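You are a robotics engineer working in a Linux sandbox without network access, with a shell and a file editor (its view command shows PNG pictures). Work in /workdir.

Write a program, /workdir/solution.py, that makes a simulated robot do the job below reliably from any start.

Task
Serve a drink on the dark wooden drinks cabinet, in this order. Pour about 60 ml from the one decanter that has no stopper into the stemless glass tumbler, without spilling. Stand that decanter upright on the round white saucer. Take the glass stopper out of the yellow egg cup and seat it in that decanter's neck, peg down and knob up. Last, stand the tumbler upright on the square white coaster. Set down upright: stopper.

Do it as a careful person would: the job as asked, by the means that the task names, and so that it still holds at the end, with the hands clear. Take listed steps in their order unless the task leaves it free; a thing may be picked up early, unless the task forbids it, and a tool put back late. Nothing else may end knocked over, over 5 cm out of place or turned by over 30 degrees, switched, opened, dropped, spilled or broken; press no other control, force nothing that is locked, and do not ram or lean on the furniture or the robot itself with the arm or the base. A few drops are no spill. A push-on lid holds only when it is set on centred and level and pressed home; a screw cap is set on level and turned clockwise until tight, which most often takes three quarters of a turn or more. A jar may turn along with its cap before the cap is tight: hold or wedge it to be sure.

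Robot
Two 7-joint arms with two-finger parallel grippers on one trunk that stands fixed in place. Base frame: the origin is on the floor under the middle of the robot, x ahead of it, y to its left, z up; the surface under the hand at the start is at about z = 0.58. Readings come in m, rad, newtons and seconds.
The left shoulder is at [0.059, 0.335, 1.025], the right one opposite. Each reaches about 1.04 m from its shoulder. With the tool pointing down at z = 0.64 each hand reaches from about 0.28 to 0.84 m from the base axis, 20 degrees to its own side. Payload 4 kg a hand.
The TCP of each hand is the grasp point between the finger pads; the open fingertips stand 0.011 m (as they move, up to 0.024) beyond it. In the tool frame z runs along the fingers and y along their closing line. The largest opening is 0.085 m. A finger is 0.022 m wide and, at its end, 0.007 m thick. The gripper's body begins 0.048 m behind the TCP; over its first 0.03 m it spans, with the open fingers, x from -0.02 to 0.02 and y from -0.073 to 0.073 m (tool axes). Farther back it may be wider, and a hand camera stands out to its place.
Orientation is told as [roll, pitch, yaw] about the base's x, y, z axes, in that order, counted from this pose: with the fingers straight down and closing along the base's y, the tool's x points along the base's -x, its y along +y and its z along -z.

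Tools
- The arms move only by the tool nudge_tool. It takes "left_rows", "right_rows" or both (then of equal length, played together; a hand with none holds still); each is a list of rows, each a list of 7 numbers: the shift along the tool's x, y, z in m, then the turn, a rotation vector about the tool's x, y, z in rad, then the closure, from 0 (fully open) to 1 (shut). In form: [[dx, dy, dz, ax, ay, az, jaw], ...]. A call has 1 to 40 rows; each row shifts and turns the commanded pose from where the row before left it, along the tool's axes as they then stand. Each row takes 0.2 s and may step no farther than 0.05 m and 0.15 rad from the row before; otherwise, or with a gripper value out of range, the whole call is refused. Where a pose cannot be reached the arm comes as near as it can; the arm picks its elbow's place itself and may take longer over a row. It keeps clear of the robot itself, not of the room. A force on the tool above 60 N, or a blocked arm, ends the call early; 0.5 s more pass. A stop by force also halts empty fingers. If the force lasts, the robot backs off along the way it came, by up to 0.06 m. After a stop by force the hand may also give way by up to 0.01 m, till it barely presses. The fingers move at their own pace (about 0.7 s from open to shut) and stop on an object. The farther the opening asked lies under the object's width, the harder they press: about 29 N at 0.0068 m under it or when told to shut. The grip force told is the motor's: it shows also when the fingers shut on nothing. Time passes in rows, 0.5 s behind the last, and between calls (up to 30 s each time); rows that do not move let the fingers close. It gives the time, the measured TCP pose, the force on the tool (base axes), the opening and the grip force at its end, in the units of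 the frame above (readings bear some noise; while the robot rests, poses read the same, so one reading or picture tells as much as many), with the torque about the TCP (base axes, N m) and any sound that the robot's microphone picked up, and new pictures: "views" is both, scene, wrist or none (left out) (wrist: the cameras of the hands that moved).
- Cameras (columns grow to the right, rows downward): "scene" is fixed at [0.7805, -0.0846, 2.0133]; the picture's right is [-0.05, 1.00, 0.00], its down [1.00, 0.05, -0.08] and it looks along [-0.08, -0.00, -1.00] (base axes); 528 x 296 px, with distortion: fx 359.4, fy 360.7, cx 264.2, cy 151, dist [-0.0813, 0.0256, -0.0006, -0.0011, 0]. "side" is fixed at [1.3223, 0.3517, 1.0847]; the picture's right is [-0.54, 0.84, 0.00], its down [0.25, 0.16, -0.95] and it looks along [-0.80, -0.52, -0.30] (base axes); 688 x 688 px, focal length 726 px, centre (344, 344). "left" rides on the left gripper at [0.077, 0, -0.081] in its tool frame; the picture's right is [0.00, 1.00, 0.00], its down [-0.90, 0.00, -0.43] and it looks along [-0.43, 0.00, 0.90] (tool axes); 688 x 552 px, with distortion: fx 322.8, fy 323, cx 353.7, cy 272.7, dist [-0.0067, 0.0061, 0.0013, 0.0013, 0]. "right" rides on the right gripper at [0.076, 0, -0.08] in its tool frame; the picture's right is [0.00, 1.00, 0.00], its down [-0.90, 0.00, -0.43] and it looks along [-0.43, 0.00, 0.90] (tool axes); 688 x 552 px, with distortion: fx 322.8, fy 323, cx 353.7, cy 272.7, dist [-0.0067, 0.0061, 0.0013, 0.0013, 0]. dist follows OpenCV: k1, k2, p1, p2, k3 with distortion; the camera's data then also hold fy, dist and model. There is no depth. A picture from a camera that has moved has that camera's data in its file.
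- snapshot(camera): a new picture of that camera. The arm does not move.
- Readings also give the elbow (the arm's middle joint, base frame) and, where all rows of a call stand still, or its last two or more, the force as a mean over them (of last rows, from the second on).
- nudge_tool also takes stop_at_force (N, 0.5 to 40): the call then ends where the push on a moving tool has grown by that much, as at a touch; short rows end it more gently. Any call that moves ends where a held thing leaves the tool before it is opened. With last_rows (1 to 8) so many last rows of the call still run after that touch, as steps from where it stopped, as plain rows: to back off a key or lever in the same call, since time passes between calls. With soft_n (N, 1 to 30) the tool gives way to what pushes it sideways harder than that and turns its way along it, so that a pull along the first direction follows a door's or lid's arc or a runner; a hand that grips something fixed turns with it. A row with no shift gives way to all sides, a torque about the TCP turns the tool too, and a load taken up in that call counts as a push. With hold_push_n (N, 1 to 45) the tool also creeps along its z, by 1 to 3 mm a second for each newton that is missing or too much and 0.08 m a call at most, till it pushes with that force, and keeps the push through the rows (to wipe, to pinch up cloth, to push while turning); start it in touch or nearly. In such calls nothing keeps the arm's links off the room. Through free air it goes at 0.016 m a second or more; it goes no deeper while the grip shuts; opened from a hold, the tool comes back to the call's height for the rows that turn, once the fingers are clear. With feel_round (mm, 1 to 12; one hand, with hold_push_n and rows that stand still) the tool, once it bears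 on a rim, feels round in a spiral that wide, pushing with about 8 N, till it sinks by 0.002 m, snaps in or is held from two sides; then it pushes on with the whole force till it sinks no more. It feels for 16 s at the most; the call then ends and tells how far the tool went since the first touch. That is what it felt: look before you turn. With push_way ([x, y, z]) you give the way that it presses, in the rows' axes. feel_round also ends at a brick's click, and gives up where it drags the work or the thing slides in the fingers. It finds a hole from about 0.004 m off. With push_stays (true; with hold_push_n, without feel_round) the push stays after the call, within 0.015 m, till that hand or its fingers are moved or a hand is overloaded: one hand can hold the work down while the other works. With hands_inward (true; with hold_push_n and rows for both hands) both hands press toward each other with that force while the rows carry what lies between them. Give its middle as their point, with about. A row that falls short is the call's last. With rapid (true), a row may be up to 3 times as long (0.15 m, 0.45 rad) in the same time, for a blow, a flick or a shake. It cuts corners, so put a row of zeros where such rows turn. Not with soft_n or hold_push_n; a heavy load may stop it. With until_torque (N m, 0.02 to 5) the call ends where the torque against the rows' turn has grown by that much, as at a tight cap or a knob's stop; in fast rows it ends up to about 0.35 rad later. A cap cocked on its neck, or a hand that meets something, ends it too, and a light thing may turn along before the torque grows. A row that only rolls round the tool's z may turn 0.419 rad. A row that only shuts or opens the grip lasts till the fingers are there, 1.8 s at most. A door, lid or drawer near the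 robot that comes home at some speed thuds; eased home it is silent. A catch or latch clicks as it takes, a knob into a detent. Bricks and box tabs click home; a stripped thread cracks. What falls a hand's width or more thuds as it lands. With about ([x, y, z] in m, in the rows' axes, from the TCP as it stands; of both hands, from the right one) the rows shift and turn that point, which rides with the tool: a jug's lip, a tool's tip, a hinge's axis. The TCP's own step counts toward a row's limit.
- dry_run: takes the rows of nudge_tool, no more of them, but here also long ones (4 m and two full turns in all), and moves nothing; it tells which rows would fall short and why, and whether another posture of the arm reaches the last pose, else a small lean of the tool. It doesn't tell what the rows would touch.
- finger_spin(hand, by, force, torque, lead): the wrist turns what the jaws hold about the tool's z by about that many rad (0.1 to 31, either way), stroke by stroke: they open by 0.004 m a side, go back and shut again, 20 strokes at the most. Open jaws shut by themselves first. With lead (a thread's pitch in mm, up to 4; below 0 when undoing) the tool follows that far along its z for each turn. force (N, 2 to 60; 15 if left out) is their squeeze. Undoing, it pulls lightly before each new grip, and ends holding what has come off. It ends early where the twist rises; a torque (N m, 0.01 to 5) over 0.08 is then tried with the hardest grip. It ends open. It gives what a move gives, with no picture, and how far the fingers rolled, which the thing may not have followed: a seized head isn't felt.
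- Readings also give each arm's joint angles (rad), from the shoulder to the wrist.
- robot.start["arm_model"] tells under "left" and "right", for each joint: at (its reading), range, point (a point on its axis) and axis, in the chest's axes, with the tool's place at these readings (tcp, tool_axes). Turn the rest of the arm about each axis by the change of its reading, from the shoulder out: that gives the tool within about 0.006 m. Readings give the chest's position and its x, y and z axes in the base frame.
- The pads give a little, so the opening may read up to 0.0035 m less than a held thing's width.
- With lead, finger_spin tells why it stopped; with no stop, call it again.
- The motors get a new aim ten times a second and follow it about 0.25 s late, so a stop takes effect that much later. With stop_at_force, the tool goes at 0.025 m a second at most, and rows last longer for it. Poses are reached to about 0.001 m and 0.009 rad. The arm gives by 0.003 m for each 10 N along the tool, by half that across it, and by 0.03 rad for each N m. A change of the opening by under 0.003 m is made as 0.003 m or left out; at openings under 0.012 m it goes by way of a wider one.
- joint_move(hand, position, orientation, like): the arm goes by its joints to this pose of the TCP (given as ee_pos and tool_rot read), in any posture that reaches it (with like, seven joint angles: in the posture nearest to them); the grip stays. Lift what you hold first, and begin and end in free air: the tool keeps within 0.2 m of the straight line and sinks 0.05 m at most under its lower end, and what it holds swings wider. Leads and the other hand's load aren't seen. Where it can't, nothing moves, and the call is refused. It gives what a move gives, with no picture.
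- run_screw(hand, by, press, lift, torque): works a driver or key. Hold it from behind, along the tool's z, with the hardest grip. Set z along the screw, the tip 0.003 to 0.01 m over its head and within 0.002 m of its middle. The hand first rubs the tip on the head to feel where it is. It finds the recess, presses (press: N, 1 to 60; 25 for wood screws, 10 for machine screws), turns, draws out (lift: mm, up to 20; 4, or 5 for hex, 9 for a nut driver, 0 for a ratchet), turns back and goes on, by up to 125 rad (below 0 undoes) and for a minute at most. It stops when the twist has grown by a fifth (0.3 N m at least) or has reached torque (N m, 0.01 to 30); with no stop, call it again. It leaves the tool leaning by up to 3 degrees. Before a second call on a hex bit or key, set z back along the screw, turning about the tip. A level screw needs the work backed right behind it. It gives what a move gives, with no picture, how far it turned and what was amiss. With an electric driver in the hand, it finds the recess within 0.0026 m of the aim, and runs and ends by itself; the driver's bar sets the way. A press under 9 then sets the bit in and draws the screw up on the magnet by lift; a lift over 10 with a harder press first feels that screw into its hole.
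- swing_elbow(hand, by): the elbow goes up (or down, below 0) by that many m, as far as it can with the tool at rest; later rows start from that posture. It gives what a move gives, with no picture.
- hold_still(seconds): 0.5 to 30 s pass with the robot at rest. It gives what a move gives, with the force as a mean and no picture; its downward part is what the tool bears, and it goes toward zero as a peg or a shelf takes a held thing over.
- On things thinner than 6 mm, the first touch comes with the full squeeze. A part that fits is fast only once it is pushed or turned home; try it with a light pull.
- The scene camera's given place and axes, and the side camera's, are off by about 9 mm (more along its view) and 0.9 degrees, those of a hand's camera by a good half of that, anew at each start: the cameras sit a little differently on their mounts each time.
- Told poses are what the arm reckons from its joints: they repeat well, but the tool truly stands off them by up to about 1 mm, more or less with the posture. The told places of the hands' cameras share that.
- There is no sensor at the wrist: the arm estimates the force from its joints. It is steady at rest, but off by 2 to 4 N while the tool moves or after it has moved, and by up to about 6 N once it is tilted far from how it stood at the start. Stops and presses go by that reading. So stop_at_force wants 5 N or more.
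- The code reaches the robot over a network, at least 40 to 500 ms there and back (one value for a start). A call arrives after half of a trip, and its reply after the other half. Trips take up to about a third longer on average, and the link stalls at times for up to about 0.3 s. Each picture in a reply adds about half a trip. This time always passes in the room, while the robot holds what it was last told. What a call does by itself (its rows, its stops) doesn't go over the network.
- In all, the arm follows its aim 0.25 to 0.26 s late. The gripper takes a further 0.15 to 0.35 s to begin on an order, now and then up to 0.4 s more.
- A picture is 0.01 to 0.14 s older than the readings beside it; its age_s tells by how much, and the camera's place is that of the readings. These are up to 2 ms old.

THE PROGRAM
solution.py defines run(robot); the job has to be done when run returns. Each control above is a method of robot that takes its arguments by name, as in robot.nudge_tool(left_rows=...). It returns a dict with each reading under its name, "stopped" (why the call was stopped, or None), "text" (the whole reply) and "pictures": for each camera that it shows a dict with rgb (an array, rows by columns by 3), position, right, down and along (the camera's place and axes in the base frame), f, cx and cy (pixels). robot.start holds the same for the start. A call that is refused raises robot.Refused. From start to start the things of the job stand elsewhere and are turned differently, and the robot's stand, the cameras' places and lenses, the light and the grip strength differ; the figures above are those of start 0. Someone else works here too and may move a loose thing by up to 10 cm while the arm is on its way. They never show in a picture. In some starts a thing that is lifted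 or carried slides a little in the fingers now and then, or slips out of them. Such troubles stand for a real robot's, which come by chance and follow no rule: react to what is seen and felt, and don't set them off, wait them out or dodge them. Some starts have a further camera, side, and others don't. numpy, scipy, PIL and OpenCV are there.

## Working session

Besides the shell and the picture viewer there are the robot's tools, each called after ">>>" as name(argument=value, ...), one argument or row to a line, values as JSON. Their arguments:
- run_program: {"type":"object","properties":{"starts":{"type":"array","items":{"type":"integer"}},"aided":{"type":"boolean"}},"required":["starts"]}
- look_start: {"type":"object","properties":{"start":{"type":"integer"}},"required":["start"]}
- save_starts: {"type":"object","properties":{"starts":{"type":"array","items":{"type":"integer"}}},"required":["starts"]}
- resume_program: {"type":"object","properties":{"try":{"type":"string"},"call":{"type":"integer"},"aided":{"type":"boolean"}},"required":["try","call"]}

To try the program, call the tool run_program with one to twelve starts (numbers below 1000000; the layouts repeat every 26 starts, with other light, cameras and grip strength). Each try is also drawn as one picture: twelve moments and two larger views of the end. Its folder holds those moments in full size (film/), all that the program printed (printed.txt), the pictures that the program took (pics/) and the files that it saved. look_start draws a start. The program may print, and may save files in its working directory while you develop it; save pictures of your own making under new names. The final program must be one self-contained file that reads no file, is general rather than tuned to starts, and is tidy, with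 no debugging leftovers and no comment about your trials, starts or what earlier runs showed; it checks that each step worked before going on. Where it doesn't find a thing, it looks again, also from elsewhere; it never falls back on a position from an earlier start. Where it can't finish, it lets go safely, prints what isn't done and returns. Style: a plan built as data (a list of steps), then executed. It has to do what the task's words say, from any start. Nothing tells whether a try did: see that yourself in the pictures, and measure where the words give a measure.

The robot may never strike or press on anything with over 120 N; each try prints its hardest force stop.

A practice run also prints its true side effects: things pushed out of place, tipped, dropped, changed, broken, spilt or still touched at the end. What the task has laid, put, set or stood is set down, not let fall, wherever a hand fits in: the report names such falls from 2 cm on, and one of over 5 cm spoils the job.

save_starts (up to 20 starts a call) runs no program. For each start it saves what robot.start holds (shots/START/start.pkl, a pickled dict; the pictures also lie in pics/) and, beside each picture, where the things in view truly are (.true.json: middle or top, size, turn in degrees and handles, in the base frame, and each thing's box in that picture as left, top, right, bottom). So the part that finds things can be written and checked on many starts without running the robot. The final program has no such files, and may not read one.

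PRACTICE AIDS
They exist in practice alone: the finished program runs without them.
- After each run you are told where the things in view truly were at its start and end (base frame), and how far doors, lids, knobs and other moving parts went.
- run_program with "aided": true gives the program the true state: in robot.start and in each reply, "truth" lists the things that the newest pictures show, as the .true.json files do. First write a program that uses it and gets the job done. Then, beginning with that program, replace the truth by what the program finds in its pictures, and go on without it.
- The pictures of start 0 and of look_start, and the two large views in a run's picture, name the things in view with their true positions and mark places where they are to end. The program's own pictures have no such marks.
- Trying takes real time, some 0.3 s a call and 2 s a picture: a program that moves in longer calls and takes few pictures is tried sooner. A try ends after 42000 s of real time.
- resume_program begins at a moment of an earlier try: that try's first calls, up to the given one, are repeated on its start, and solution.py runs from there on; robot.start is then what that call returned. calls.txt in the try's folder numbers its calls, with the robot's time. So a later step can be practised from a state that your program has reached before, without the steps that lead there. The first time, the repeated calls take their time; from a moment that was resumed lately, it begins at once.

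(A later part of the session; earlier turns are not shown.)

```bash
cd /workdir && cat src/e_plan.py src/f_hands.py
```

```text
# ------------------------------------------------------------------------------------ planning

Leg = namedtuple("Leg", "name position axes q")
LIP_RADIUS = 0.0215
SAG = 0.15                          # share of its tilt by which a decanter may hang back in the grip
# The lip's height over the tumbler's rim at each tilt of the hand.
POUR_PATH = ((0, 0.245), (30, 0.235), (55, 0.165), (75, 0.058), (86, 0.029), (94, 0.026), (114, 0.026))
EASE, CARRY_HEIGHTS = 0.015, (0.035, 0.13)
LEVERS = np.array([0.8, 0.8, 0.5, 0.55, 0.3, 0.3, 0.12])      # about how far a radian of each joint moves the hand
TRAVEL_PRICE = 0.3
CAMERA_AT, CAMERA_LEAN = np.array([0.0765, 0.0, -0.081]), 0.444
CLOSE_LOOK = dict(dips=(15, 27, 39), distances=(0.24, 0.31, 0.4, 0.52))
LEVEL_LOOK = dict(dips=(18, 24, 30), distances=(0.28, 0.34, 0.42))


def camera_place(position, axes):
    return position + axes @ CAMERA_AT


def yawed(axes, degrees):
    return Rotation.from_euler("z", np.radians(degrees)[:, None]).as_matrix() @ axes


def apply(axes, vectors):
    return (axes @ vectors[..., None])[..., 0]


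def spans(points, others):
    return np.sqrt(np.abs(dot(points, points)[..., None] - 2 * points @ others.T + dot(others, others)))


def righted(axes, up):
    """The nearest tool axes at which what is held, with this axis in the tool frame, is upright."""
    return swing_onto(apply(axes, up), UP) @ axes


def pouring_pose(upright, foot, up, rim, side, tilt):
    """Tool poses that hold the lip over a tumbler's rim, rolled to one side from upright ones."""
    ahead = unit(upright[..., 2] * [1, 1, 0])
    mouth = np.cross(UP, ahead) * side
    lip = apply(upright, foot + DECANTER.profile[-1][0] * up) + LIP_RADIUS * mouth
    roll = Rotation.from_rotvec(np.cross(UP, mouth) * np.radians(tilt)).as_matrix()
    over = rim + np.interp(tilt, *np.transpose(POUR_PATH)) * UP - 0.018 * mouth - 0.009 * ahead
    return over - apply(roll, lip), roll @ upright


@dataclass
class Ways:
    """Motions of one arm that are tried side by side; the first axis of each array counts them."""
    q: np.ndarray
    position: np.ndarray
    axes: np.ndarray
    foot: np.ndarray                # of the thing in the hand, in the tool frame
    up: np.ndarray                  # its axis, in the tool frame
    cost: np.ndarray
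    choice: np.ndarray              # what the last stage chose
    legs: tuple = ()

    def __len__(self):
        return len(self.cost)

    def __getitem__(self, index):
        arrays = (self.q, self.position, self.axes, self.foot, self.up, self.cost, self.choice)
        legs = tuple(Leg(leg.name, *(a[index] for a in leg[1:])) for leg in self.legs)
        return Ways(*(a[index] for a in arrays), legs)

    def branch(self, *choices):
        """Each way once for each combination of the choices."""
        grid = np.array(list(product(*choices)), float).reshape(-1, len(choices))
        ways = self[np.repeat(np.arange(len(self)), len(grid))]
        return replace(ways, choice=np.tile(grid, (len(self), 1)))

    def best(self, count):
        """The cheapest ways of each kind of grasp in turn, none of them much like another."""
        order = np.argsort(self.cost)
        kinds = np.column_stack([np.round(self.up * 20), np.round(self.q / 0.2)])[order]
        firsts = np.sort(np.unique(kinds, axis=0, return_index=True)[1])
        grasps = kinds[firsts, :3] @ (1, 50, 2500)
        alike = grasps[:, None] == np.unique(grasps)
        return self[order[firsts[np.argsort(np.cumsum(alike, axis=0)[alike], kind="stable")[:count]]]]

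    def leg(self, name):
        return next(leg for leg in self.legs if leg.name == name)


@dataclass
class Planner:
    """Tries motions of one arm among the things and the other arm, and prices what gets through."""
    arm: Arm
    room: Room
    things: list
    other_arm: tuple                # middles and radii of balls
    limit: float                    # of the strain
    opening: float
    held: Thing = None

    def holding(self, thing):
        return replace(self, things=[t for t in self.things if t is not thing], opening=GRASPS[thing.name].width, held=thing)

    def load_points(self, ways, position, axes):
        """Points on the held thing, and where its weight acts."""
        up = apply(axes, ways.up)
        hanging = unit(up + SAG * (UP - up * up[:, 2:]))
        foot = position + apply(axes, ways.foot) + dot(ways.foot, ways.up)[:, None] * (hanging - up)
        across = unit(np.cross(hanging, axes[:, :, 1] + axes[:, :, 2]))
        frame = np.stack([across, np.cross(hanging, across), hanging], axis=1)
        heights, radii = np.transpose(self.held.shape.profile)
        rings = np.vstack([ring(np.interp(z, heights, radii), z, 9) for z in heights[-1] * np.array([0, 0.21, 0.42, 1])])
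        return foot[:, None] + rings @ frame, foot + 0.25 * heights[-1] * hanging

    def strain(self, q, ways=None, near=()):
        """How close postures come to a collision, a joint's end and the torque limit: 1 is too close."""
        points, joints, tool = self.arm.forward(q)
        middles, radii = self.arm.balls(points, tool, self.opening)
        things = [t for t in self.things if t not in near]
        gap = (self.room.distance(middles, things) - radii).min(axis=1)
        torque = np.zeros(len(q))
        if self.held:
            load, middle = self.load_points(ways, points[:, 7], tool)
            gap = np.minimum(gap, self.room.distance(load, things, cabinet=not near).min(axis=1))
            torque = self.arm.shoulder_torque(points, joints, GRASPS[self.held.name].weight, middle)
            middles, radii = np.concatenate([middles, load[:, ::4]], 1), np.concatenate([radii, np.full(9, 0.03)])
        for some in np.array_split(np.flatnonzero(gap > -0.01), 1 + len(q) * len(self.other_arm[1]) // 20000):
            between = spans(middles[some], self.other_arm[0]) - self.other_arm[1]
            gap[some] = np.minimum(gap[some], (between.min(axis=2) - radii).min(axis=1) - 0.03)
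        return np.column_stack([(0.04 - gap) / 0.036, (0.5 - self.arm.range_left(q)) / 0.37,
                                (torque - SHOULDER_TORQUE + 4) / 4]).clip(0)

    def follow(self, ways, name, position, axes, near=(), borne=False):
        """The ways that get on to these poses in a straight line.

        Near are things that the hand comes close to by design; borne means that the cabinet bears the load.
        """
        if not len(ways):
            return ways
        spin, shift = turn_between(ways.axes, axes), position - ways.position
        steps = 1 + int(max(np.linalg.norm(shift, axis=1).max() / 0.04, np.linalg.norm(spin, axis=1).max() / 0.14))
        limit = np.maximum(self.limit, self.strain(ways.q, ways, near) * [1, 1, 0] + 0.02)
        alive, q, worst = np.arange(len(ways)), ways.q.copy(), np.zeros((len(ways), 3))
        for t in np.arange(1, steps + 1) / steps:
            some = replace(ways, legs=())[alive]
            q[alive], error = self.arm.approach(q[alive], some.position + t * shift[alive],
                                                some.axes @ Rotation.from_rotvec(t * spin[alive]).as_matrix())
            worst[alive] = np.maximum(worst[alive], self.strain(q[alive], some, near) * [1, 1, not borne])
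            alive = alive[(error < 0.012) & (worst[alive] <= limit[alive]).all(axis=1)]
            if not len(alive):
                break
        cost = ways.cost + np.sum(worst ** 2, axis=1) + 0.06 * np.abs(q - ways.q).sum(axis=1)
        return replace(ways, q=q, position=position, axes=axes, cost=cost,
                       legs=ways.legs + (Leg(name, position, axes, q),))[alive]

    def postures(self, name, position, axes, swivels, **fields):
        """Ways that begin at these poses, with the elbow at any of the swivels."""
        blank = np.zeros((len(position), 3))
        ways = Ways(**{"q": np.zeros((len(blank), 7)), "position": position, "axes": axes, "foot": blank,
                       "up": blank, "cost": blank[:, 0], "choice": blank, **fields}).branch(swivels, (0, 1))
        q, reached = self.arm.posture(ways.position, ways.axes, ways.choice[:, 0], ways.choice[:, 1] > 0)
        cost = ways.cost + 0.3 * (ways.choice[:, 0] / 90) ** 2 + 0.03 * np.abs(q[:, 4]) + 0.03 * np.abs(q[:, 6])
        ways = replace(ways, q=q, cost=cost, legs=(Leg(name, ways.position, ways.axes, q),))[reached]
        ways = ways[self.arm.range_left(ways.q) > 0.13]
        strain = self.strain(ways.q)
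        return replace(ways, cost=ways.cost + np.sum(strain ** 2, axis=1))[(strain <= self.limit).all(axis=1)]

    def grasp(self, thing, bearer=None):
        """Legs 'before' and 'grasp'."""
        grasp, outward = GRASPS[thing.name], bearing(thing.foot - self.arm.shoulder)
        axes = np.array([facing(outward + a, dip) for a in range(-60, 61, 6) for dip in grasp.dips])
        up = axes[:, 2]
        foot = [0, 0, grasp.short] - grasp.height * up
        before = thing.foot - apply(axes, foot) - 0.10 * axes[:, :, 2]
        empty = replace(self, opening=grasp.opening)
        ways = empty.postures("before", before, axes, range(-135, 136, 15), foot=foot, up=up)
        return empty.follow(ways, "grasp", ways.position + 0.10 * ways.axes[:, :, 2], ways.axes, near=(thing, bearer))

    def lift(self, ways, bearer=None):
        """Legs 'draw' and 'lift'. A load too far out for the shoulder is drawn nearer just over the top."""
        heavy = GRASPS[self.held.name].weight > 10 and bearer is None
        ways = ways.branch((0, 0.03, 0.06, 0.09) if heavy else (0,), (-25, 0, 25) if heavy else (0,), CARRY_HEIGHTS)
        ways = ways[(ways.choice[:, 0] > 0) | (ways.choice[:, 1] == 0)]
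        ways.cost = ways.cost + 12 * ways.choice[:, 0]
        ways = self.follow(ways, "draw", ways.position + EASE * UP, ways.axes, near=(bearer,), borne=True)
        inward = apply(yawed(np.eye(3), ways.choice[:, 1]), unit((self.arm.shoulder - ways.position) * [1, 1, 0]))
        ways = self.follow(ways, "draw", ways.position + ways.choice[:, :1] * inward, ways.axes, near=(bearer,), borne=True)
        return self.follow(ways, "lift", ways.position + (ways.choice[:, 2:] - EASE) * UP, ways.axes, near=(bearer,))

    def turned(self, ways, places, angles):
        """Upright tool axes that look past places by these angles, seen from the shoulder."""
        axes = righted(ways.axes, ways.up)
        outward, ahead = places - self.arm.shoulder, -axes[:, :, 1]
        now = np.degrees(np.arctan2(ahead[:, 1], ahead[:, 0])) - 90
        return yawed(axes, np.degrees(np.arctan2(outward[..., 1], outward[..., 0])) + angles - now)

    def pour(self, ways, tumbler):
        """Legs 'rise', 'over', 'tilt' and 'pour'; the ways end upright over the tumbler again."""
        rim = tumbler.foot + tumbler.height * UP
        ways = ways.branch(range(-75, 76, 15), (-1, 1))
        upright = self.turned(ways, rim, ways.choice[:, 0])
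        height = pouring_pose(upright, ways.foot, ways.up, rim, ways.choice[:, 1:], 0)[0][:, 2:]
        ways = self.follow(ways, "rise", ways.position * [1, 1, 0] + height * UP, ways.axes)
        for tilt, _ in POUR_PATH:
            if not len(ways):
                return ways
            upright = ways.leg("over").axes if tilt else self.turned(ways, rim, ways.choice[:, 0])
            position, axes = pouring_pose(upright, ways.foot, ways.up, rim, ways.choice[:, 1:], tilt)
            ways = self.follow(ways, "pour" if tilt > 80 else "tilt" if tilt else "over", position, axes,
                               near=(tumbler,) if tilt > 80 else ())
        over = ways.leg("over")
        return replace(ways, q=over.q, position=over.position, axes=over.axes)

    def set_down(self, ways, feet, bearer=None, prices=0.0):
        """Legs 'carry', 'above', 'down' and 'away', to one of the places for the held thing's foot."""
        ways = ways.branch(range(len(feet)), range(-60, 61, 10 if len(feet) == 1 else 20), CARRY_HEIGHTS)
        ways.cost = ways.cost + np.broadcast_to(prices, len(feet))[ways.choice[:, 0].astype(int)] + 2 * ways.choice[:, 2]
        ways = ways[np.isfinite(ways.cost)]

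        def goal(some, rise):
            places = feet[some.choice[:, 0].astype(int)]
            axes = self.turned(some, places, some.choice[:, 1])
            return places - apply(axes, some.foot) + rise * UP, axes

        if len(ways):
            height = np.maximum(goal(ways, ways.choice[:, 2:])[0][:, 2:], ways.position[:, 2:])
            ways = self.follow(ways, "carry", ways.position * [1, 1, 0] + height * UP, ways.axes)
        if len(ways):
            ways = self.follow(ways, "above", *goal(ways, ways.choice[:, 2:]))
        if len(ways):
            ways = self.follow(ways, "down", *goal(ways, 0.0), near=(bearer,))
        empty = replace(self, opening=GRASPS[self.held.name].opening, held=None)
        return empty.follow(ways, "away", ways.position - 0.10 * ways.axes[:, :, 2], ways.axes, near=(bearer,))

    def swept(self, ways, *names):
        """Balls along these legs of the first of the ways."""
        corners = np.array([leg.q[0] for leg in ways.legs if leg.name in names])
        q = np.vstack([corners[:1]] + [np.linspace(a, b, 2 + int(np.abs(b - a).max() / 0.15))[1:]
                                       for a, b in zip(corners, corners[1:])])
        return self.body(q, ways[np.zeros(len(q), int)])

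    def body(self, q, ways=None):
        """Balls that cover the arm and its load in all these postures."""
        points, _, tool = self.arm.forward(q)
        middles, radii = self.arm.balls(points, tool, self.opening)
        if self.held:
            load = self.load_points(ways, points[:, 7], tool)[0].reshape(len(q), 4, -1, 3)
            middles = np.concatenate([middles, load.mean(axis=2)], axis=1)
            radii = np.concatenate([radii, np.linalg.norm(load[0, :, 0] - load[0].mean(axis=1), axis=1)])
        balls = np.column_stack([middles.reshape(-1, 3), np.tile(radii, len(q))])
        balls = balls[np.unique(np.round(balls / [0.03, 0.03, 0.03, 0.01]), axis=0, return_index=True)[1]]
        return balls[:, :3], balls[:, 3]

    def views(self, target, subjects, hiders=None, dips=(28, 40, 52), distances=(0.3, 0.38, 0.48, 0.6), rolls=(0, 90, -90, 180)):
        """Ways with one leg, 'view': the hand's camera looks at the target past whatever may hide it."""
        outward = bearing(target - self.arm.shoulder)
        cameras = [(facing(outward + a, dip), far) for a, dip, far in product(range(-120, 121, 15), dips, distances)]
        eyes = np.array([target - far * axes[:, 2] for axes, far in cameras])
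        sight = eyes[:, None] + np.linspace(0.1, 0.9, 17)[:, None] * (target - eyes)[:, None]
        middles, radii = self.other_arm if hiders is None else hiders
        past = np.minimum(self.room.distance(sight, [t for t in self.things if t not in subjects], cabinet=False),
                          (spans(sight, middles) - radii).min(axis=2)).min(axis=1)
        poses = [(eye, axes @ turn([0, 0, roll]) @ turn([0, CAMERA_LEAN, 0]),
                  30 * max(0.04 - gap, 0) + 4 * (far - distances[0]) + 0.1 * abs(roll))
                 for (axes, far), eye, gap in zip(cameras, eyes, past) if gap > 0.01 for roll in np.radians(rolls)]
        eyes, axes, cost = (np.array([pose[i] for pose in poses]).reshape(-1, *size) for i, size in enumerate(((3,), (3, 3), ())))
        return self.postures("view", eyes - axes @ CAMERA_AT, axes, range(-90, 91, 30), cost=cost)

    def transit(self, start, ways, trail, chance):
        """Postures with free straight lines between them, from start to the beginning of a way, and that way; if any.

        It goes directly, or else by the postures of a trail and by random ones.
        """
        ends = np.vstack([start, ways.legs[0].q])
        least = (ways.cost + TRAVEL_PRICE * spans(ends[1:] * LEVERS, ends[:1] * LEVERS)[:, 0]).min()
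        for count in (0, 400, 1500):
            between = start + chance.uniform(0, 1, (count, 1)) * (ends[chance.integers(1, len(ends), count)] - start)
            between += chance.uniform(0.1, 1, (count, 1)) * chance.normal(size=(count, 7))
            known = np.vstack([ends, trail[(self.strain(trail) < 1.05).all(axis=1)]]) if count else ends
            nodes = np.vstack([known, between[(self.strain(between) < 0.5).all(axis=1)]])
            lengths = spans(nodes * LEVERS, nodes * LEVERS)
            linked = lengths <= np.sort(lengths, axis=1)[:, min(6, len(nodes) - 1), None]
            linked[0], linked[np.arange(len(nodes)), 1 + lengths[:, 1:len(ends)].argmin(axis=1)] = True, True
            linked[len(ends):len(known), :len(known)] = True
            a, b = np.nonzero(np.triu(linked | linked.T, 1))
            strain = self.strain(nodes)
            limit, worst = np.maximum(0.75, np.maximum(strain[a], strain[b]) + 0.02), np.zeros(len(a))
            for t in sorted(np.arange(1, 64) / 64, key=lambda t: t.as_integer_ratio()[1]):
                due = np.flatnonzero((worst < np.inf) & (lengths[a, b] > 0.015 * t.as_integer_ratio()[1]))
                strain = self.strain(nodes[a[due]] + t * (nodes[b[due]] - nodes[a[due]]))
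                worst[due] = np.where((strain <= limit[due]).all(axis=1), np.maximum(worst[due], strain[:, 0]), np.inf)
            graph = np.full(lengths.shape, np.inf)
            graph[a, b] = TRAVEL_PRICE * lengths[a, b] + 0.3 * worst ** 2 + 0.05
            costs, before = dijkstra(graph, directed=False, indices=0, return_predecessors=True)
            costs = costs[1:len(ends)] + ways.cost
            if costs.min() < (np.inf if count else least + 0.6):
                route = [1 + np.argmin(costs)]
                while route[0]:
                    route.insert(0, before[route[0]])
                return nodes[route], ways[[route[-1] - 1]]
        return None, None


# ------------------------------------------------------------------------------------ the controls

ROW_TIME = 0.2


class Hands:
    """The robot's controls, in the base frame, and its newest readings."""

    def __init__(self, robot):
        self.robot, self.readings = robot, dict(robot.start)
        self.arms = {hand: Arm(robot.start["arm_model"][hand], np.array(robot.start["chest position"])) for hand in HANDS}
        self.closure = dict.fromkeys(HANDS, 0.0)

    def call(self, control, **arguments):
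        try:
            reply = getattr(self.robot, control)(**arguments)
        except self.robot.Refused as refusal:
            raise Refusal(f"{control} was refused: {refusal}") from None
        self.readings.update(reply)
        return reply

    @property
    def time(self):
        return self.readings["t"]

    def joints(self, hand):
        return np.array(self.readings[hand + "_joint angles"])

    def pose(self, hand):
        return np.array(self.readings[hand + "_ee_pos"]), axes_of(self.readings[hand + "_tool_rot"])

    def width(self, hand):
        return self.readings[hand + "_gripper_width"]

    def wait(self, seconds):
        self.call("hold_still", seconds=seconds)

    def grip(self, hand, opening):
        self.closure[hand] = float(np.clip(1 - opening / OPENING, 0, 1))
        self.call("nudge_tool", **{hand + "_rows": [[0.0] * 6 + [self.closure[hand]]]})

    def trace(self, hand, poses, **options):
        """One row to each of the poses. Tells why the robot stopped early, if it did."""
        (position, axes), rows = self.pose(hand), []
        for next_position, next_axes in poses:
            rows.append([*map(float, (next_position - position) @ axes), *map(float, turn_between(axes, next_axes)),
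                         self.closure[hand]])
            position, axes = next_position, next_axes
        return self.call("nudge_tool", **{hand + "_rows": rows}, **options)["stopped"]

    def line(self, hand, position, axes, speed):
        """Poses on a straight line from where the tool is, with a soft start and end."""
        start, start_axes = self.pose(hand)
        spin = turn_between(start_axes, axes)
        count = 1 + int(max(np.linalg.norm(position - start), 0.25 * np.linalg.norm(spin)) / (speed * ROW_TIME))
        shares = (1 - np.cos(np.linspace(0, np.pi, min(count, 39) + 2)[1:])) / 2
        return [(start + t * (position - start), start_axes @ turn(t * spin)) for t in shares]

    def glide(self, hand, position, axes, speed=0.08, slack=0.02):
        """Move the tool straight to a pose."""
        stopped = self.trace(hand, self.line(hand, position, axes, speed))
        if stopped or np.linalg.norm(self.pose(hand)[0] - position) > slack:
            raise Trouble(f"the {hand} hand did not get there: {stopped or 'it fell short'}")

    def touch(self, hand, position, axes, force, speed=0.02):
        """Move the tool straight toward a pose, and tell whether it met something on the way."""
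        return bool(self.trace(hand, self.line(hand, position, axes, speed), stop_at_force=force))

    def swing(self, hand, route):
        """Take the empty hand through these postures, in pieces so short that it keeps to the line."""
        for start, end in zip(route, route[1:]):
            for q in np.linspace(start, end, 1 + int(np.ceil(np.abs((end - start) * LEVERS).max() / 0.6 - 0.005)))[1:]:
                position, axes = self.arms[hand].pose(q)
                reply = self.call("joint_move", hand=hand, position=position.tolist(),
                                  orientation=angles_of(axes).tolist(), like=q.tolist())
                meant, reached = self.arms[hand].forward(np.array([q, self.joints(hand)]))[0]
                if reply["stopped"] or np.abs(reached - meant).max() > 0.035:
                    raise Trouble(f"the {hand} arm did not get there: {reply['stopped'] or 'it took another posture'}")

    def picture(self, camera):
        picture = self.call("snapshot", camera=camera)["pictures"][camera]
        return dict(picture, camera=camera)
```

```bash
cd /workdir && sed -n 225,350p src/h_job.py
```

```text
        moved = rival > max(fit + 0.02 * (1 + self.setbacks), 0.7 * clear) and apart(elsewhere, thing.foot) > 0.022
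        if moved or fit < 0.6 * clear * seen / (seen + 0.3):
            self.lost = thing
            raise Trouble(f"the {thing.name} is not to be seen in its place")
        return self.refined(thing, views, foot) if seen > 0.3 else thing.foot

    def correct(self, thing, views):
        """Confirm a thing and put its place right; returns by how much."""
        shift = self.confirm(thing, views) - thing.foot
        if np.linalg.norm(shift) > 0.014:
            self.lost = thing
            raise Trouble(f"the {thing.name} is off its place")
        thing.foot = thing.foot + shift
        return shift

    def seek(self, lost):
        """Look from several sides for a lost thing, and for what stood under and on it."""
        pile = sorted((t for t in self.standing() if apart(t.foot, lost.foot) < 0.035), key=lambda t: t.foot[2])
        free = [hand for hand in HANDS if not (self.hold and self.hold.hand == hand)]
        for hand in free:
            now = self.present(hand)
            if len(self.planner(hand, self.body(other(hand))).follow(now, "rise", now.position + 0.15 * UP, now.axes)):
                self.hands.glide(hand, now.position[0] + 0.15 * UP, now.axes[0])
        unknown = keep_out(pile[-1].foot, STRAY + lost.shape.bulk[0][0], pile[-1].height)
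        self.things.append(unknown)
        try:
            views = self.look_round((free * 4)[:4], [], at_height(lost.foot, TOP + 0.04), (*pile, unknown),
                                    dips=(45, 55, 65), distances=(0.44, 0.52)) + self.look("scene")
        finally:
            self.things.remove(unknown)
        for thing in pile:
            cleared = self.cleared(thing, views)
            found = (self.locate(thing, cleared, reach) for reach in (STRAY + 0.02, 2 * CABINET[1]))
            foot = next((foot for fit, foot in found if fit > thing.shape.clear * (1 - 0.05 * self.setbacks)), None)
            if foot is None:
                raise Trouble(f"the {thing.name} is not to be found")
            thing.foot = self.refined(thing, cleared, foot)
        self.lost = None

    # ---- taking and setting down

    def fetching(self, thing, things):
        """For each hand that may take or has the thing: a planner that holds it, and the ways up to having it lifted."""
        if self.hold and self.hold.thing is thing:
            planner, now = self.planner(self.hold.hand, things=things).holding(thing), self.present(self.hold.hand)
            return [(self.hold.hand, planner, now if self.hold.lifted else planner.lift(now, self.hold.bearer))]
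        bearer, planners = self.bearer_of(thing), [self.planner(hand, things=things) for hand in HANDS]
        return [(hand, planner.holding(thing),
                 planner.holding(thing).lift(self.shaken(hand, planner.grasp(thing, bearer)).best(250), bearer))
                for hand, planner in zip(HANDS, planners)]

    def delivery(self, thing, things, bearer, places=None, prices=0.0):
        """The best option to set a thing on a bearer, or on one of some places of the cabinet."""
        places = np.array([bearer.seat]) if bearer else places
        return cheapest(Option(hand, planner.set_down(ways.best(60), places, bearer, prices), bearer)
                        for hand, planner, ways in self.fetching(thing, things))

    def imagined(self, thing, spot):
        """A thing as if it stood on a spot, and all things with it."""
        moved = Thing(thing.shape, spot)
        return moved, [moved if t is thing else t for t in self.things]

    def take(self, hand, thing, way):
        """Grasp a thing as this way begins."""
        grasp, bearer = GRASPS[thing.name], self.bearer_of(thing)
        position, axes = way.leg("grasp").position[0], way.leg("grasp").axes[0]
        self.park(hand)
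        watched = self.watch(other(hand), thing.foot + 0.6 * thing.height * UP, (thing, bearer),
                             self.planner(hand).swept(way, "before", "grasp"), [camera_place(position, axes)])
        cameras = HANDS if watched else (hand,)
        self.hands.grip(hand, grasp.opening)
        self.travel(hand, way)
        try:
            position = position + self.correct(thing, self.look(*cameras))
            self.hands.glide(hand, position - 0.05 * axes[:, 2], axes)
            position = position + self.correct(thing, self.look(*cameras))
            self.hands.glide(hand, position - 0.045 * axes[:, 2], axes)
            met = self.hands.touch(hand, position, axes, force=10)
            if not met:
                self.hands.grip(hand, 0.0)
            if met or abs(self.hands.width(hand) - grasp.width) > 0.006:
                self.lost = thing
                raise Trouble(f"the {thing.name} did not come between the fingers")
        except Trouble:
            self.hands.grip(hand, grasp.opening)
            self.hands.glide(hand, position - 0.10 * axes[:, 2], axes)
            raise
        position, axes = self.hands.pose(hand)
        foot, up = np.array([thing.foot - position, UP]) @ axes * [1, 0, 1]         # the pads centre and align it
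        self.hold = Hold(hand, thing, foot, unit(up), self.hands.width(hand), bearer)

    def let_go(self):
        """Open the fingers and draw them back."""
        hold, self.hold = self.hold, None
        self.hands.grip(hold.hand, GRASPS[hold.thing.name].opening)
        position, axes = self.hands.pose(hold.hand)
        self.hands.glide(hold.hand, position - 0.10 * axes[:, 2], axes, speed=0.05)

    def check_hold(self):
        """Make sure that what was taken is still between the fingers."""
        hold = self.hold
        if hold and self.hands.width(hold.hand) < hold.width - 0.008:
            position, axes = self.hands.pose(hold.hand)
            hold.thing.foot, self.lost = at_height(position + axes @ hold.foot, TOP), hold.thing
            self.let_go()
            raise Trouble(f"the {hold.thing.name} slipped out of the fingers")

    def carry(self, way, *names):
        """Move the held thing along these legs of a way."""
        hold = self.hold
        for leg in way.legs:
            position, axes = self.hands.pose(hold.hand)
            off = np.linalg.norm(leg.position[0] - position) + 0.2 * np.linalg.norm(turn_between(axes, leg.axes[0]))
            if leg.name in names and off > 0.003:
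                self.hands.glide(hold.hand, leg.position[0], leg.axes[0], speed=0.025 if leg.name == "draw" else 0.07)
                self.check_hold()
                hold.lifted = hold.lifted or leg.name != "draw"

    def over(self, place):
        """The tool's pose at which the held thing is upright with its foot at a place."""
        axes = righted(self.hands.pose(self.hold.hand)[1], self.hold.up)
        return place - axes @ self.hold.foot, axes

    def hover(self, place, height, speed=0.05):
        self.hands.glide(self.hold.hand, *self.over(place + height * UP), speed=speed)
        self.check_hold()
```

```bash
cd /workdir && cat src/c_things.py src/g_eyes.py
```

```text
# ------------------------------------------------------------------------------------ the things

# profile: (height, radius) from the foot up. bulk: (radius, top) of cylinders that enclose it.
# clear: how well its outline matches at least where it is in plain sight.
Shape = namedtuple("Shape", "name profile bulk outline clear")
# How a thing is taken: the height of the grasp over its foot, how far the TCP stays short of its
# axis, the dips of the fingers, their opening before and on it, and the weight to reckon with.
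Grasp = namedtuple("Grasp", "height short dips opening width weight")
# What a thing is made to bear, and how high that stands with its foot over the bearer's foot.
Seat = namedtuple("Seat", "rider height")
KNOB = (0.05, 0.0185)               # height and radius of a stopper's knob
PEG = 0.025                         # length of its peg
BOWL = ((0.012, 0.0333), (0.092, 0.0372))       # height and radius of the tumbler's inside, at its floor and rim


def decanter_shape(height, stoppered):
    body = [(z * (height - 0.05) / 0.151, r) for z, r in (
        (0, 0.052), (0.082, 0.052), (0.105, 0.044), (0.125, 0.033), (0.151, 0.0155))]
    profile = (*body, (height - 0.014, 0.0155), (height, 0.0215))
    outline = Round([((0.008, 0.052), *profile[1:])], [(0.002, 0.048, 150), (height - 0.001, 0.021, 360)],
                    ball=(height - PEG + KNOB[0], KNOB[1], 280) if stoppered else None)
    bulk = ((0.053, 0.10), (0.04, 0.135), (0.025, height + 0.045) if stoppered else (0.022, height))
    return Shape("stoppered decanter" if stoppered else "decanter", profile, bulk, outline, 0.2)


DECANTER = decanter_shape(0.201, stoppered=False)
# Its neck shows as edges, as a flare that is dark at both sides, and as a dark band under the front of the lip.
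NECK = (Round([((0.151, 0.016), (0.187, 0.016), (0.199, 0.022))], [(0.1985, 0.0215, 360)], step=0.004),
        Round([((0.188, 0.0165), (0.198, 0.0215))], colour="dark", step=0.002),
        Round(rings=[(0.199, 0.021, 130)], colour="light", step=0.003))
TUMBLER = Shape("tumbler", ((0, 0.0355), (0.092, 0.04)), ((0.04, 0.092),),
                Round([((0.002, 0.0355), (0.092, 0.04))], [(0.001, 0.0355, 160), (0.092, 0.039, 360)]), 0.22)
STOPPER = Shape("stopper", ((0, 0.011), (PEG, 0.011), (PEG, 0.024), (0.03, 0.024), KNOB, (0.069, 0.005)),
                ((0.024, 0.032), (0.018, 0.069)), Round(rings=[(0.027, 0.024, 260)], ball=(*KNOB, 360), step=0.004), 0.25)
EGG_CUP = Shape("egg cup", ((0, 0.022), (0.062, 0.025)), ((0.025, 0.062),),
                Round([((0.003, 0.0205), (0.017, 0.01), (0.032, 0.021), (0.045, 0.0245), (0.06, 0.025))],
                      [(0.003, 0.0205, 170), (0.045, 0.0235, 100)], colour="yellow", step=0.004), 0.15)
SAUCER = Shape("saucer", ((0, 0.035), (0.017, 0.066)), ((0.066, 0.017),),
               Round(rings=[(0.0135, 0.0664, 360)], colour="white", step=0.008), 0.3)
COASTER = Shape("coaster", ((0, 0.045), (0.008, 0.045)), ((0.06, 0.008),), Slab((0.0443, 0.0443), 0.0075, "white"), 0.3)
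GLASS = Shape("stemmed glass", ((0, 0.026), (0.11, 0.026)), ((0.027, 0.11),),
              Round([((0.065, 0.021), (0.11, 0.025))], [(0.002, 0.026, 360), (0.11, 0.025, 360)]), 0.22)

GRASPS = {"decanter": Grasp(0.173, 0.0, (0, 7), 0.075, 0.032, 12.6),
          "stopper": Grasp(0.051, 0.006, (30, 50, 70, 88), 0.065, 0.039, 1.0),
          "tumbler": Grasp(0.069, 0.003, (12, 25, 40), OPENING, 0.077, 3.0)}
# In the hand a stopper shows its peg, and a decanter its base against what is under it.
OUTLINES_IN_HAND = {
    "decanter": Round([((0.011, 0.0515), (0.087, 0.0515), (0.1, 0.0475), (0.12, 0.0375), (0.151, 0.016), (0.187, 0.016),
                        (0.2, 0.0215))], [(0.006, 0.047, 150), (0.2, 0.021, 360)]),
    "stopper": Round([((0.001, 0.0112), (0.02, 0.0112))], [(0.002, 0.011, 180), (PEG, 0.0232, 200), (0.029, 0.0235, 300)],
                     ball=(0.0495, 0.019, 360), step=0.003),
    "tumbler": TUMBLER.outline}
SEATS = {"saucer": Seat("decanter", 0.008), "coaster": Seat("tumbler", 0.008),
         "egg cup": Seat("stopper", 0.037), "decanter": Seat("stopper", 0.176)}


@dataclass(eq=False)
class Thing:
    shape: Shape
    foot: np.ndarray

    @property
    def name(self):
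        return self.shape.name

    @property
    def height(self):
        return self.shape.profile[-1][0]

    @property
    def seat(self):
        return self.foot + SEATS[self.name].height * UP

    def slices(self):
        """Convex bodies that make it up, as points about its foot."""
        rings = [ring(radius, z, 12) for z, radius in self.shape.profile]
        return [np.vstack(pair) for pair in zip(rings, rings[1:])]


class Room:
    """What does not move, as blocks in the cabinet's frame: u toward the wall, v to the left."""

    def __init__(self, middle, heading):
        self.middle, self.heading = at_height(middle, 0.0), heading
        self.axes = np.array([level(heading), level(heading + 90), UP])
        self.blocks = [self.block(*b) for b in (
            ((0, 0), 0, CABINET, 0.0, TOP),                     # the cabinet
            ((0.708, 0), 0, (0.5, 3.0), 0.0, 3.0),              # the wall
            ((0.665, 0), 0, (0.5, 3.0), 0.98, 3.0),             # the picture on it
            ((-0.883, 0.711), 26.6, (0.45, 0.45), 0.0, 0.90))]  # the armchair
        self.blocks.append((np.array([0.035, 0, 0.38]), np.eye(3), np.array([0.14, 0.485, 0.38])))  # the robot's beam
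        self.posts = [(-0.05, 0.0, 0.06, 2.0), (0.059, 0.335, 0.06, 1.0), (0.059, -0.335, 0.06, 1.0)]

    def block(self, middle, heading, half, bottom, top):
        heading += self.heading
        return (self.place(*middle, (top + bottom) / 2), np.array([level(heading), level(heading + 90), UP]),
                np.array([*half, (top - bottom) / 2]))

    def place(self, u, v, z=TOP):
        return self.middle + np.array([u, v, z]) @ self.axes

    def inside(self, places):
        """How far places lie inside the edges of the cabinet's top."""
        return (CABINET - np.abs((places - self.middle) @ self.axes[:2].T)).min(axis=-1)

    def spots(self, step, margin):
        us, vs = (np.linspace(margin - h, h - margin, round(2 * (h - margin) / step) + 1) for h in CABINET)
        return np.array([self.place(u, v) for u in us for v in vs])

    def distance(self, points, things, cabinet=True):
        """Distance from points to the nearest piece of the room or of these things."""
        points = points.astype(np.float32)
        x, y, z = np.moveaxis(points, -1, 0).copy()
        nearest = np.full(x.shape, np.inf, np.float32)
        for middle, axes, half in self.blocks[0 if cabinet else 1:]:
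            sides = [np.abs(float(a) * x + float(b) * y + float(c) * z - float(middle @ (a, b, c))) - float(h)
                     for (a, b, c), h in zip(axes, half)]
            nearest = np.minimum(nearest, outside(*sides))
        for cx, cy, radius, top in self.posts + [(*t.foot[:2], r, t.foot[2] + h) for t in things for r, h in t.shape.bulk]:
            across = np.sqrt((x - float(cx)) ** 2 + (y - float(cy)) ** 2)
            nearest = np.minimum(nearest, outside(across - radius, z - float(top)))
        return nearest


def outside(*sides):
    """Signed distance to a body, from the signed distances to its faces."""
    deepest = sides[0]
    for side in sides[1:]:
        deepest = np.maximum(deepest, side)
    return np.sqrt(sum(np.maximum(side, 0) ** 2 for side in sides)) + np.minimum(deepest, 0)


# ------------------------------------------------------------------------------------ finding things

CABINET_TOP = Slab(CABINET, 0.0, "wood", step=0.03)
# Edges of the open fingers' pads in the tool frame, each from one corner to another.
PAD_EDGES = np.array([[(x0, side * y0, z0), (x1, side * y1, z1)] for side in (-1, 1) for x0, y0, z0, x1, y1, z1 in (
    (0.011, 0.0433, -0.0255, 0.011, 0.0433, 0.009), (0.011, 0.0485, -0.0255, 0.011, 0.0485, 0.009),
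    (0.011, 0.0433, -0.0255, 0.011, 0.0485, -0.0255), (0.011, 0.0433, 0.009, 0.011, 0.0485, 0.009),
    (0.011, 0.0425, 0.009, -0.011, 0.0425, 0.009), (-0.011, 0.0425, -0.015, -0.011, 0.0425, 0.009))])


def pads(position, axes, eye):
    """The outline of the open fingers' pads, for each of these places of the tool."""
    start, end = np.moveaxis(PAD_EDGES @ axes.T, 1, 0)[:, :, None]
    points = position[:, None] + (start + Round.shares(10)[:, None] * (end - start)).reshape(-1, 3)
    return points, np.cross(np.repeat(end - start, 10, axis=1).reshape(-1, 3), eye - points), np.ones(points.shape[:2], bool)


pads.colour = None
BALL = np.vstack([ring(np.cos(a), np.sin(a), 10) for a in np.linspace(-1.2, 1.2, 5)])


def gripper_parts(width):
    """Corners of the convex parts of a gripper, in the tool frame."""
    y = width / 2
    tip = np.sqrt(0.057 ** 2 - (y - 0.005) ** 2) - 0.032
    sections = ((0.0115, ((y - 0.001, tip), (y + 0.008, tip), (y + 0.013, tip - 0.04), (y - 0.001, tip - 0.04))),
                (0.0195, ((y + 0.002, tip - 0.04), (y + 0.014, tip - 0.045), (0.02, -0.08), (0.006, -0.075))),
                (0.0135, ((y + 0.014, tip - 0.035), (y + 0.026, tip - 0.04), (0.07, -0.08), (0.05, -0.085))),
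                (0.02, ((0, -0.054), (0.025, -0.054), (0.04, -0.085), (0, -0.085))))
    return [np.array([(x, side * y, z) for x in (-half, half) for y, z in corners])
            for half, corners in sections for side in (-1, 1)]


def on_top(values, z=TOP):
    return np.column_stack([values[:, :2], np.full(len(values), z)])


class Eyes:
    """Finds the things in pictures, and learns how each camera really sits on its mount."""

    def __init__(self, hands):
        self.hands, self.room = hands, None
        self.mounts = {camera: np.zeros(6) for camera in (*HANDS, "scene")}

    def look(self, camera):
        """A new view, with what the arms hide in it."""
        picture, hiders = self.hands.picture(camera), []
        for hand in HANDS:
            position, axes = self.hands.pose(hand)
            hiders += [position + part @ axes.T for part in gripper_parts(self.hands.width(hand))]
            if hand != camera:
                points, _, tool = self.hands.arms[hand].forward(self.hands.joints(hand)[None])
                middles, radii = Arm.balls(points, tool, 0.0)
                hiders += [middle + radius * BALL for middle, radius in zip(middles[0], radii) if radius > 0.025]
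        if camera in HANDS:
            picture["position"] = camera_place(*self.hands.pose(camera))
        view = View(picture, self.mounts, hiders)
        view.tool = self.hands.pose(camera) if camera in HANDS and self.hands.width(camera) > OPENING - 0.001 else None
        return view

    def place(self, shape, views, about, reach, others=()):
        """The best match of an upright thing beside others, within reach of a place and at its height: score and foot."""
        outline = shape.outline

        def score(values, coarse):
            feet = on_top(values, about[2])
            axis = np.column_stack([np.cos(values[:, 2]), np.sin(values[:, 2])]) if values.shape[1] > 2 else UP
            fit = np.full(len(feet), -1.0)
            gaps = [np.hypot(*(feet - t.foot)[:, :2].T) - 0.75 * (t.shape.bulk[0][0] + shape.bulk[0][0]) for t in others]
            some = np.flatnonzero(np.min([self.room.inside(feet) + 0.02] + gaps, axis=0) > 0)
            if len(some):
                fit[some] = match(outline, feet[some], axis if axis is UP else axis[some], views, coarse)[0]
            return fit

        turned = isinstance(outline, Slab)
        step = min(0.01 if outline.colour else 0.006, reach / 2)
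        count = round(reach / step)
        fit, best = search(score, [*about[:2], *[0] * turned], (step, step, 0.22)[:2 + turned], (count, count, 3)[:2 + turned],
                           rivals=1 + min(count // 4, 4))
        return fit, at_height(best, about[2])

    def find_cabinet(self, views):
        """Find the cabinet's top: anywhere at first, later near where it was found before."""
        def score(values, coarse):
            return match(CABINET_TOP, on_top(values), np.column_stack([np.cos(values[:, 2]), np.sin(values[:, 2])]),
                         views, coarse)[0]

        if self.room:
            fit, best = search(score, [*self.room.middle[:2], np.radians(self.room.heading)], (0.015, 0.015, 0.025), (4, 4, 2), 0.001)
        else:
            fit, best = search(score, (0.7, 0, 0), (0.05, 0.05, 0.09), (8, 14, 18), 0.002, rivals=4)
        if fit < 0.15:
            raise Trouble("the cabinet is not to be seen")
        heading = np.degrees(best[2])
        self.room = Room(best[:2], heading if level(heading)[:2] @ best[:2] > 0 else heading + 180)
        return self.room

    def calibrate(self, views, things, reach):
        """Fit the cameras' mounts, and the things' places, to where each view shows them and the hand's own pads."""
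        marks = []                  # view, number of the thing, points about it, and their pixels
        for view in views:
            for number, thing in enumerate(things):
                fit, foot = self.place(thing.shape, [view], thing.foot, reach * (2 if view.camera == "scene" else 1))
                if fit > thing.shape.clear * (1.6 if thing.shape.outline.colour == "white" else 1):
                    middle = (0.5 * thing.height + foot[2] - TOP) * UP[None]
                    marks.append((view, number, middle, view.project(at_height(foot, TOP) + middle)[0]))
            if view.tool:
                (position, axes), bare = view.tool, view.hidden_by(())
                fit, seen_at = search(lambda places, coarse: match(pads, places, axes, [bare], coarse)[0],
                                      position, [0.004] * 3, 5, 0.0001, rivals=3)
                corners = PAD_EDGES[:, 0].reshape(2, -1, 3).mean(axis=1) @ axes.T
                if fit > 0.25:
                    marks.append((view, len(things), position + corners, view.project(seen_at + corners)[0]))
        cameras = list(self.mounts)

        def misses(values):
            mounts, feet = values[:6 * len(cameras)].reshape(-1, 6), on_top(values[6 * len(cameras):].reshape(-1, 2))
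            feet = np.vstack([feet, np.zeros(3)])
            return np.concatenate([((view.project(feet[number] + points, mounts[cameras.index(view.camera)])[0] - pixels)
                                    / (1.5 if number == len(things) else 0.5)).ravel() for view, number, points, pixels in marks]
                                  + [(mounts / np.repeat([0.015, 0.012], 3)).ravel(), (values - start) / 0.1])

        start = np.concatenate([*self.mounts.values(), *(thing.foot[:2] for thing in things)])
        values = least_squares(misses, start, loss="soft_l1", x_scale=0.001).x
        self.mounts.update(zip(cameras, values[:6 * len(cameras)].reshape(-1, 6)))
        for thing, foot in zip(things, on_top(values[6 * len(cameras):].reshape(-1, 2))):
            thing.foot = at_height(foot, thing.foot[2])
        for view in views:
            view.mask()

    def find_decanter(self, views, others):
        """The clearest decanter beside the others, of whatever height: its match, how well a knob matches on it, itself."""
        _, about = self.place(decanter_shape(0.19, False), views, self.room.place(0, 0), CABINET[1] + 0.05, others)
        fit, foot, height = max(((*self.place(decanter_shape(height, False), views, about, 0.006), height)
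                                 for height in np.arange(0.171, 0.225, 0.005)), key=lambda found: found[0])
        knobs = foot + (height - PEG + np.linspace(-0.004, 0.006, 6))[:, None] * UP
        knob = match(Round(ball=(*KNOB, 200), step=0.004), knobs, UP, views, 0.002)[0].max()
        return fit, knob, Thing(decanter_shape(height, True), foot)

    def find_all(self, views):
        """Everything on the cabinet, from views that cover its top."""
        def find(shape, least, bearer=None):
            fit, foot = (self.place(shape, views, bearer.seat, 0.012) if bearer else
                         self.place(shape, views, self.room.place(0, 0), CABINET[1] + 0.05, things))
            if fit < least:
                raise Trouble(f"the {shape.name} is not to be seen")
            things.append(Thing(shape, foot))

        things, openness = [], {}
        for shape in (EGG_CUP, SAUCER, COASTER):
            find(shape, 0.5 * shape.clear)
        self.calibrate(views, things, 0.03)
        self.find_cabinet(views)
        while len(openness) < 6:
            fit, knob, thing = self.find_decanter(views, things)
            if fit < thing.shape.clear:
                break
            things.append(thing)
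            openness[thing] = self.place(DECANTER, views, thing.foot, 0.006)[0] - knob
        best, second = sorted([0, 0, *openness.values()], reverse=True)[:2]
        if best < second + 0.07:
            raise Trouble("it does not show which decanter has no stopper")
        max(openness, key=openness.get).shape = DECANTER
        find(STOPPER, STOPPER.clear, bearer=things[0])
        find(TUMBLER, TUMBLER.clear)
        with suppress(Trouble):
            for _ in range(8):
                find(GLASS, GLASS.clear)
        self.calibrate(views, things[1:], 0.008)
        things[0].foot = at_height(next(t for t in things if t.shape is STOPPER).foot, TOP)
        return things

    @staticmethod
    def under_neck(views, foot, reach):
        """The place under the lip of the open decanter, which may lean; foot is where it matches as if upright."""
        def score(values, coarse):
            lips = on_top(values, foot[2] + 0.2)
            up = unit(lips - foot - 0.07 * UP)
            return sum(match(part, lips - 0.2 * up, up, views, coarse)[0] for part in NECK)

        return at_height(search(score, foot[:2], (0.003, 0.003), round(reach / 0.003), rivals=3)[1], foot[2])

    def see_in_hand(self, hold, views):
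        """Correct how a held thing sits between the pads, where it may have slid or swung."""
        position, axes = self.hands.pose(hold.hand)
        closing = np.array([0.0, 1.0, 0.0])

        def seats(values):
            swing = Rotation.from_rotvec(values[:, 2:] * closing)
            return swing.apply(hold.foot + values[:, :2] @ [hold.up, np.cross(closing, hold.up)]), swing.apply(hold.up)

        def score(values, coarse):
            foot, up = seats(values)
            fit = match(OUTLINES_IN_HAND[hold.thing.name], position + foot @ axes.T, up @ axes.T, views, coarse)[0]
            return fit - 0.01 * np.linalg.norm(values / (0.008, 0.004, 0.08), axis=1)

        fit, best = search(score, np.zeros(3), (0.003, 0.003, 0.025), (6, 6, 9), rivals=3)
        hold.foot, hold.up = (a[0] for a in seats(best[None]))
        return fit


class Gauge:
    """Reads the tumbler from a camera at rest, by how it has changed since it held so many millilitres.

    The drink darkens a band of the near wall. Its surface, above that band, darkens or glints.
    """

    HEIGHTS = np.arange(0.0, 0.09, 0.0005)
    DEPTHS = np.arange(0.0, 0.05, 0.0003)

    def __init__(self, tumbler, view, ml):
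        self.foot, self.ml, self.floors = tumbler.foot, ml, []
        self.before, self.outline = self.brightness(view), self.outline_in(view)
        angles = bearing(view.eye - self.foot) + np.degrees(np.arcsin(np.linspace(-0.9, 0.9, 31)))
        z = self.HEIGHTS[:, None, None]
        outward = np.interp(z, *np.transpose(BOWL)) * [level(angle) for angle in angles]
        self.wall = self.foot + z * UP + outward
        ray = self.wall - view.eye
        self.enters = self.wall[..., 2] - self.foot[2]          # heights at which the lines of sight cross the walls
        self.leaves = self.enters - 2 * ray[..., 2] * dot(outward, ray) / dot(ray, ray * [1, 1, 0])
        self.seen = view.at(view.depth, self.wall)[1]
        if ml > 5:
            self.seen &= self.volume(self.leaves - BOWL[0][0]) > ml

    @staticmethod
    def volume(depth):
        return 1e6 * np.pi * np.interp(BOWL[0][0] + depth / 2, *np.transpose(BOWL)) ** 2 * depth

    def outline_in(self, view):
        return match(TUMBLER.outline, self.foot[None], UP, [view], 0.003)[0][0]

    def in_place(self, view):
        return self.outline_in(view) > 0.5 * self.outline - 0.02

    @staticmethod
    def brightness(view):
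        return cv2.GaussianBlur(view.rgb[..., 0].astype(np.float32), (0, 0), 0.8) + 2

    def floor(self, darker, seen):
        """The height at which the darkening begins, by this and all earlier readings."""
        rows = (darker * seen).sum(axis=1) / (seen.sum(axis=1) + 3)
        steps = np.convolve(rows, np.repeat([1, -1], 6) / 6, "same") * (np.abs(self.HEIGHTS - BOWL[0][0]) < 0.007)
        if steps.max() > 0.08:
            self.floors.append(self.HEIGHTS[steps.argmax()] - 0.0003)
        return np.median(self.floors or [BOWL[0][0]])

    def read(self, view):
        """The millilitres in the tumbler."""
        ratio = self.brightness(view) / self.before
        darker, seen = view.at(1 - ratio / np.median(ratio[::4, ::4]), self.wall)
        darker, seen = darker.clip(-0.45, 0.45), seen & self.seen
        floor = self.floor(darker, seen)
        seen &= self.enters > floor
        levels = floor + self.DEPTHS[:, None]
        band = self.enters[seen] < levels
        surface = ~band & (self.leaves[seen] < levels)
        explained = 0.0
        for part, change, least in ((band, darker[seen], 0.25), (surface, np.abs(darker[seen]), 0.05)):
            total, count = part @ change, part.sum(axis=1)
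            mean = np.maximum(total / (count + 20), least)
            explained = explained + mean * (2 * total - mean * count)
        return max(self.ml, float(self.volume(self.DEPTHS[np.argmax(explained)])))
```

```bash
cd /workdir && cat dev/build.sh dev/resume.py dev/fakeall.sh; grep -v "^[0-9]* read" runs/022_start70/notes.txt | cut -c1-220 | tail -50; cat runs/022_start70/printed.txt | head -30
```

```text
#!/bin/bash
cd /workdir
case $1 in
 dev) cat src/[a-h]_*.py dev/logger.py > solution.py;;
 final) cat src/[a-h]_*.py > solution.py;;
esac
python3 -c "import ast;ast.parse(open('/workdir/solution.py').read())" && wc -l solution.py
# usage: resume.py RUN CALL FIRST_STEP LAST_STEP [extra code file]; writes solution.py
exec(open('/workdir/dev/vt.py').read())
import subprocess
run,call,a,b=sys.argv[1],int(sys.argv[2]),int(sys.argv[3]),int(sys.argv[4])
L,S,H,E,view=opened(run); s=[s for s in S if s['call']<=call][-1]; st={}
for l in L[:call+1]: st.update({k:v for k,v in l[3].items() if k not in('truth','text')})
clo={h:0.0 for h in HANDS}
for l in L[:call+1]:
    for h in HANDS:
        if h+'_rows' in l[2]: clo[h]=l[2][h+'_rows'][-1][-1]
STATE=dict(readings=st,things=s['things'],mounts=s['mounts'],hold=s['hold'],room=(E.room.middle,E.room.heading),closure=clo,known=s['known'])
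subprocess.run(['/workdir/dev/build.sh','dev'])
open('/workdir/solution.py','a').write('''
STATE = pickle.loads(%r)
def plain_run(robot):
    robot.start = {**STATE['readings'], **robot.start}; robot.known = STATE['known']; robot.state = {**STATE['readings'], **robot.state}
    job = Job(robot); job.room = job.eyes.room = Room(*STATE['room']); job.eyes.mounts.update(STATE['mounts']); job.hands.closure = STATE['closure']
    shapes = {x.name: x for x in (DECANTER, TUMBLER, STOPPER, EGG_CUP, SAUCER, COASTER, GLASS, decanter_shape(0.21, True))}
    job.things = [Thing(shapes[n], f) for n, f in STATE['things']]; job.poured = %d
    if STATE['hold']:
        h, n, foot, up = STATE['hold']; job.hold = Hold(h, job.thing(n), foot, up, job.hands.width(h), None, True)
%s
    for step in PLAN[%d:%d]:
        if not job.accomplish(step): job.give_up(); print('not done', step.text); break
    print('\\n'.join(NOTES))
'''%(pickle.dumps(STATE),60*(a>1),open(sys.argv[5]).read() if len(sys.argv)>5 else '',a,b+1))
export MALLOC_TRIM_THRESHOLD_=1000000000 MALLOC_MMAP_THRESHOLD_=1000000000 OMP_NUM_THREADS=1 OPENBLAS_NUM_THREADS=1; cd /workdir
(timeout 570 python3 dev/fake.py 0 1 2 3 4 5 6 7 8 9 10 11 12 > /tmp/f1 2>&1 &  timeout 570 python3 dev/fake.py 13 14 15 16 17 18 19 20 21 22 23 24 25 > /tmp/f2 2>&1; wait); cat /tmp/f1 /tmp/f2 | cut -c1-420
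30 find_all 9 views; egg cup(0.2 -2.4); saucer(-0.2 -0.1); coaster(0.5 -0.3); decante(1.2 -0.8); stopper; stopper; stopper(0.2 -2.4); tumbler(-0.9 -1.6); stemmed; stemmed; stemmed
33 watch NOWATCH
39 confirm decanter l fit 0.34 shift (-2.2 0.6) err (-1.0 -0.2)
42 confirm decanter l fit 0.36 shift (1.0 0.7) err (-0.0 0.5)
45 take left decanter dip 0 draw 30 cost 5.0 w 0.0328 f 37.5 decanter 0.00 tilt 0.0 true 0 err (-0.0 0.5 -0.5) w 0.0328
50 confirm tumbler r fit 0.44 shift (0.9 0.9) err (-0.0 -0.7)
## pour about 60 ml into the tumbler: there is no free path for the right hand
## pour about 60 ml into the tumbler: there is no free path for the right hand
## pour about 60 ml into the tumbler: there is no free path for the right hand
## pour about 60 ml into the tumbler: there is no free path for the right hand
## pour about 60 ml into the tumbler: there is no free path for the right hand
## pour about 60 ml into the tumbler: there is no free path for the right hand
## pour about 60 ml into the tumbler: there is no free path for the right hand
## pour about 60 ml into the tumbler: there is no free path for the right hand
## there is no free path for the right hand
57 lower 96.0
TRUEMOVE 59 glide/let_go/stand_down/give_up/_run_code sherry decanter [0.417 0.472 0.772] [0.405 0.426 0.765] tilt 14 tcp [0.12 0.2 ]
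TRUEMOVE 60 swing/travel/park/finish/give_up/_run_code sherry decanter [0.405 0.426 0.765] [0.214 0.461 0.052] tilt 90 tcp [0.47 0.15]
## not done: pour about 60 ml into the tumbler; stand the decanter on the saucer; seat the stopper in the decanter; stand the tumbler on the coaster; take the hands clear
calls 68 pictures 19 t 182.7 cpu 32
END decanter {'centre': [0.211, 0.461, 0.052], 'tilt': 90}
END tumbler {'centre': [0.469, 0.477, 0.626], 'tilt': 0}
END stopper {'centre': [0.46, 0.6, 0.651], 'tilt': 0}
END coaster {'centre': [0.4, 0.193, 0.584], 'tilt': 0}
END saucer {'top': [0.676, 0.352, 0.585]}
END egg cup {'centre': [0.46, 0.6, 0.611], 'tilt': 0}
pour about 60 ml into the tumbler: there is no free path for the right hand
pour about 60 ml into the tumbler: there is no free path for the right hand
pour about 60 ml into the tumbler: there is no free path for the right hand
pour about 60 ml into the tumbler: there is no free path for the right hand
pour about 60 ml into the tumbler: there is no free path for the right hand
pour about 60 ml into the tumbler: there is no free path for the right hand
pour about 60 ml into the tumbler: there is no free path for the right hand
pour about 60 ml into the tumbler: there is no free path for the right hand
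there is no free path for the right hand
not done: pour about 60 ml into the tumbler; stand the decanter on the saucer; seat the stopper in the decanter; stand the tumbler on the coaster; take the hands clear
```

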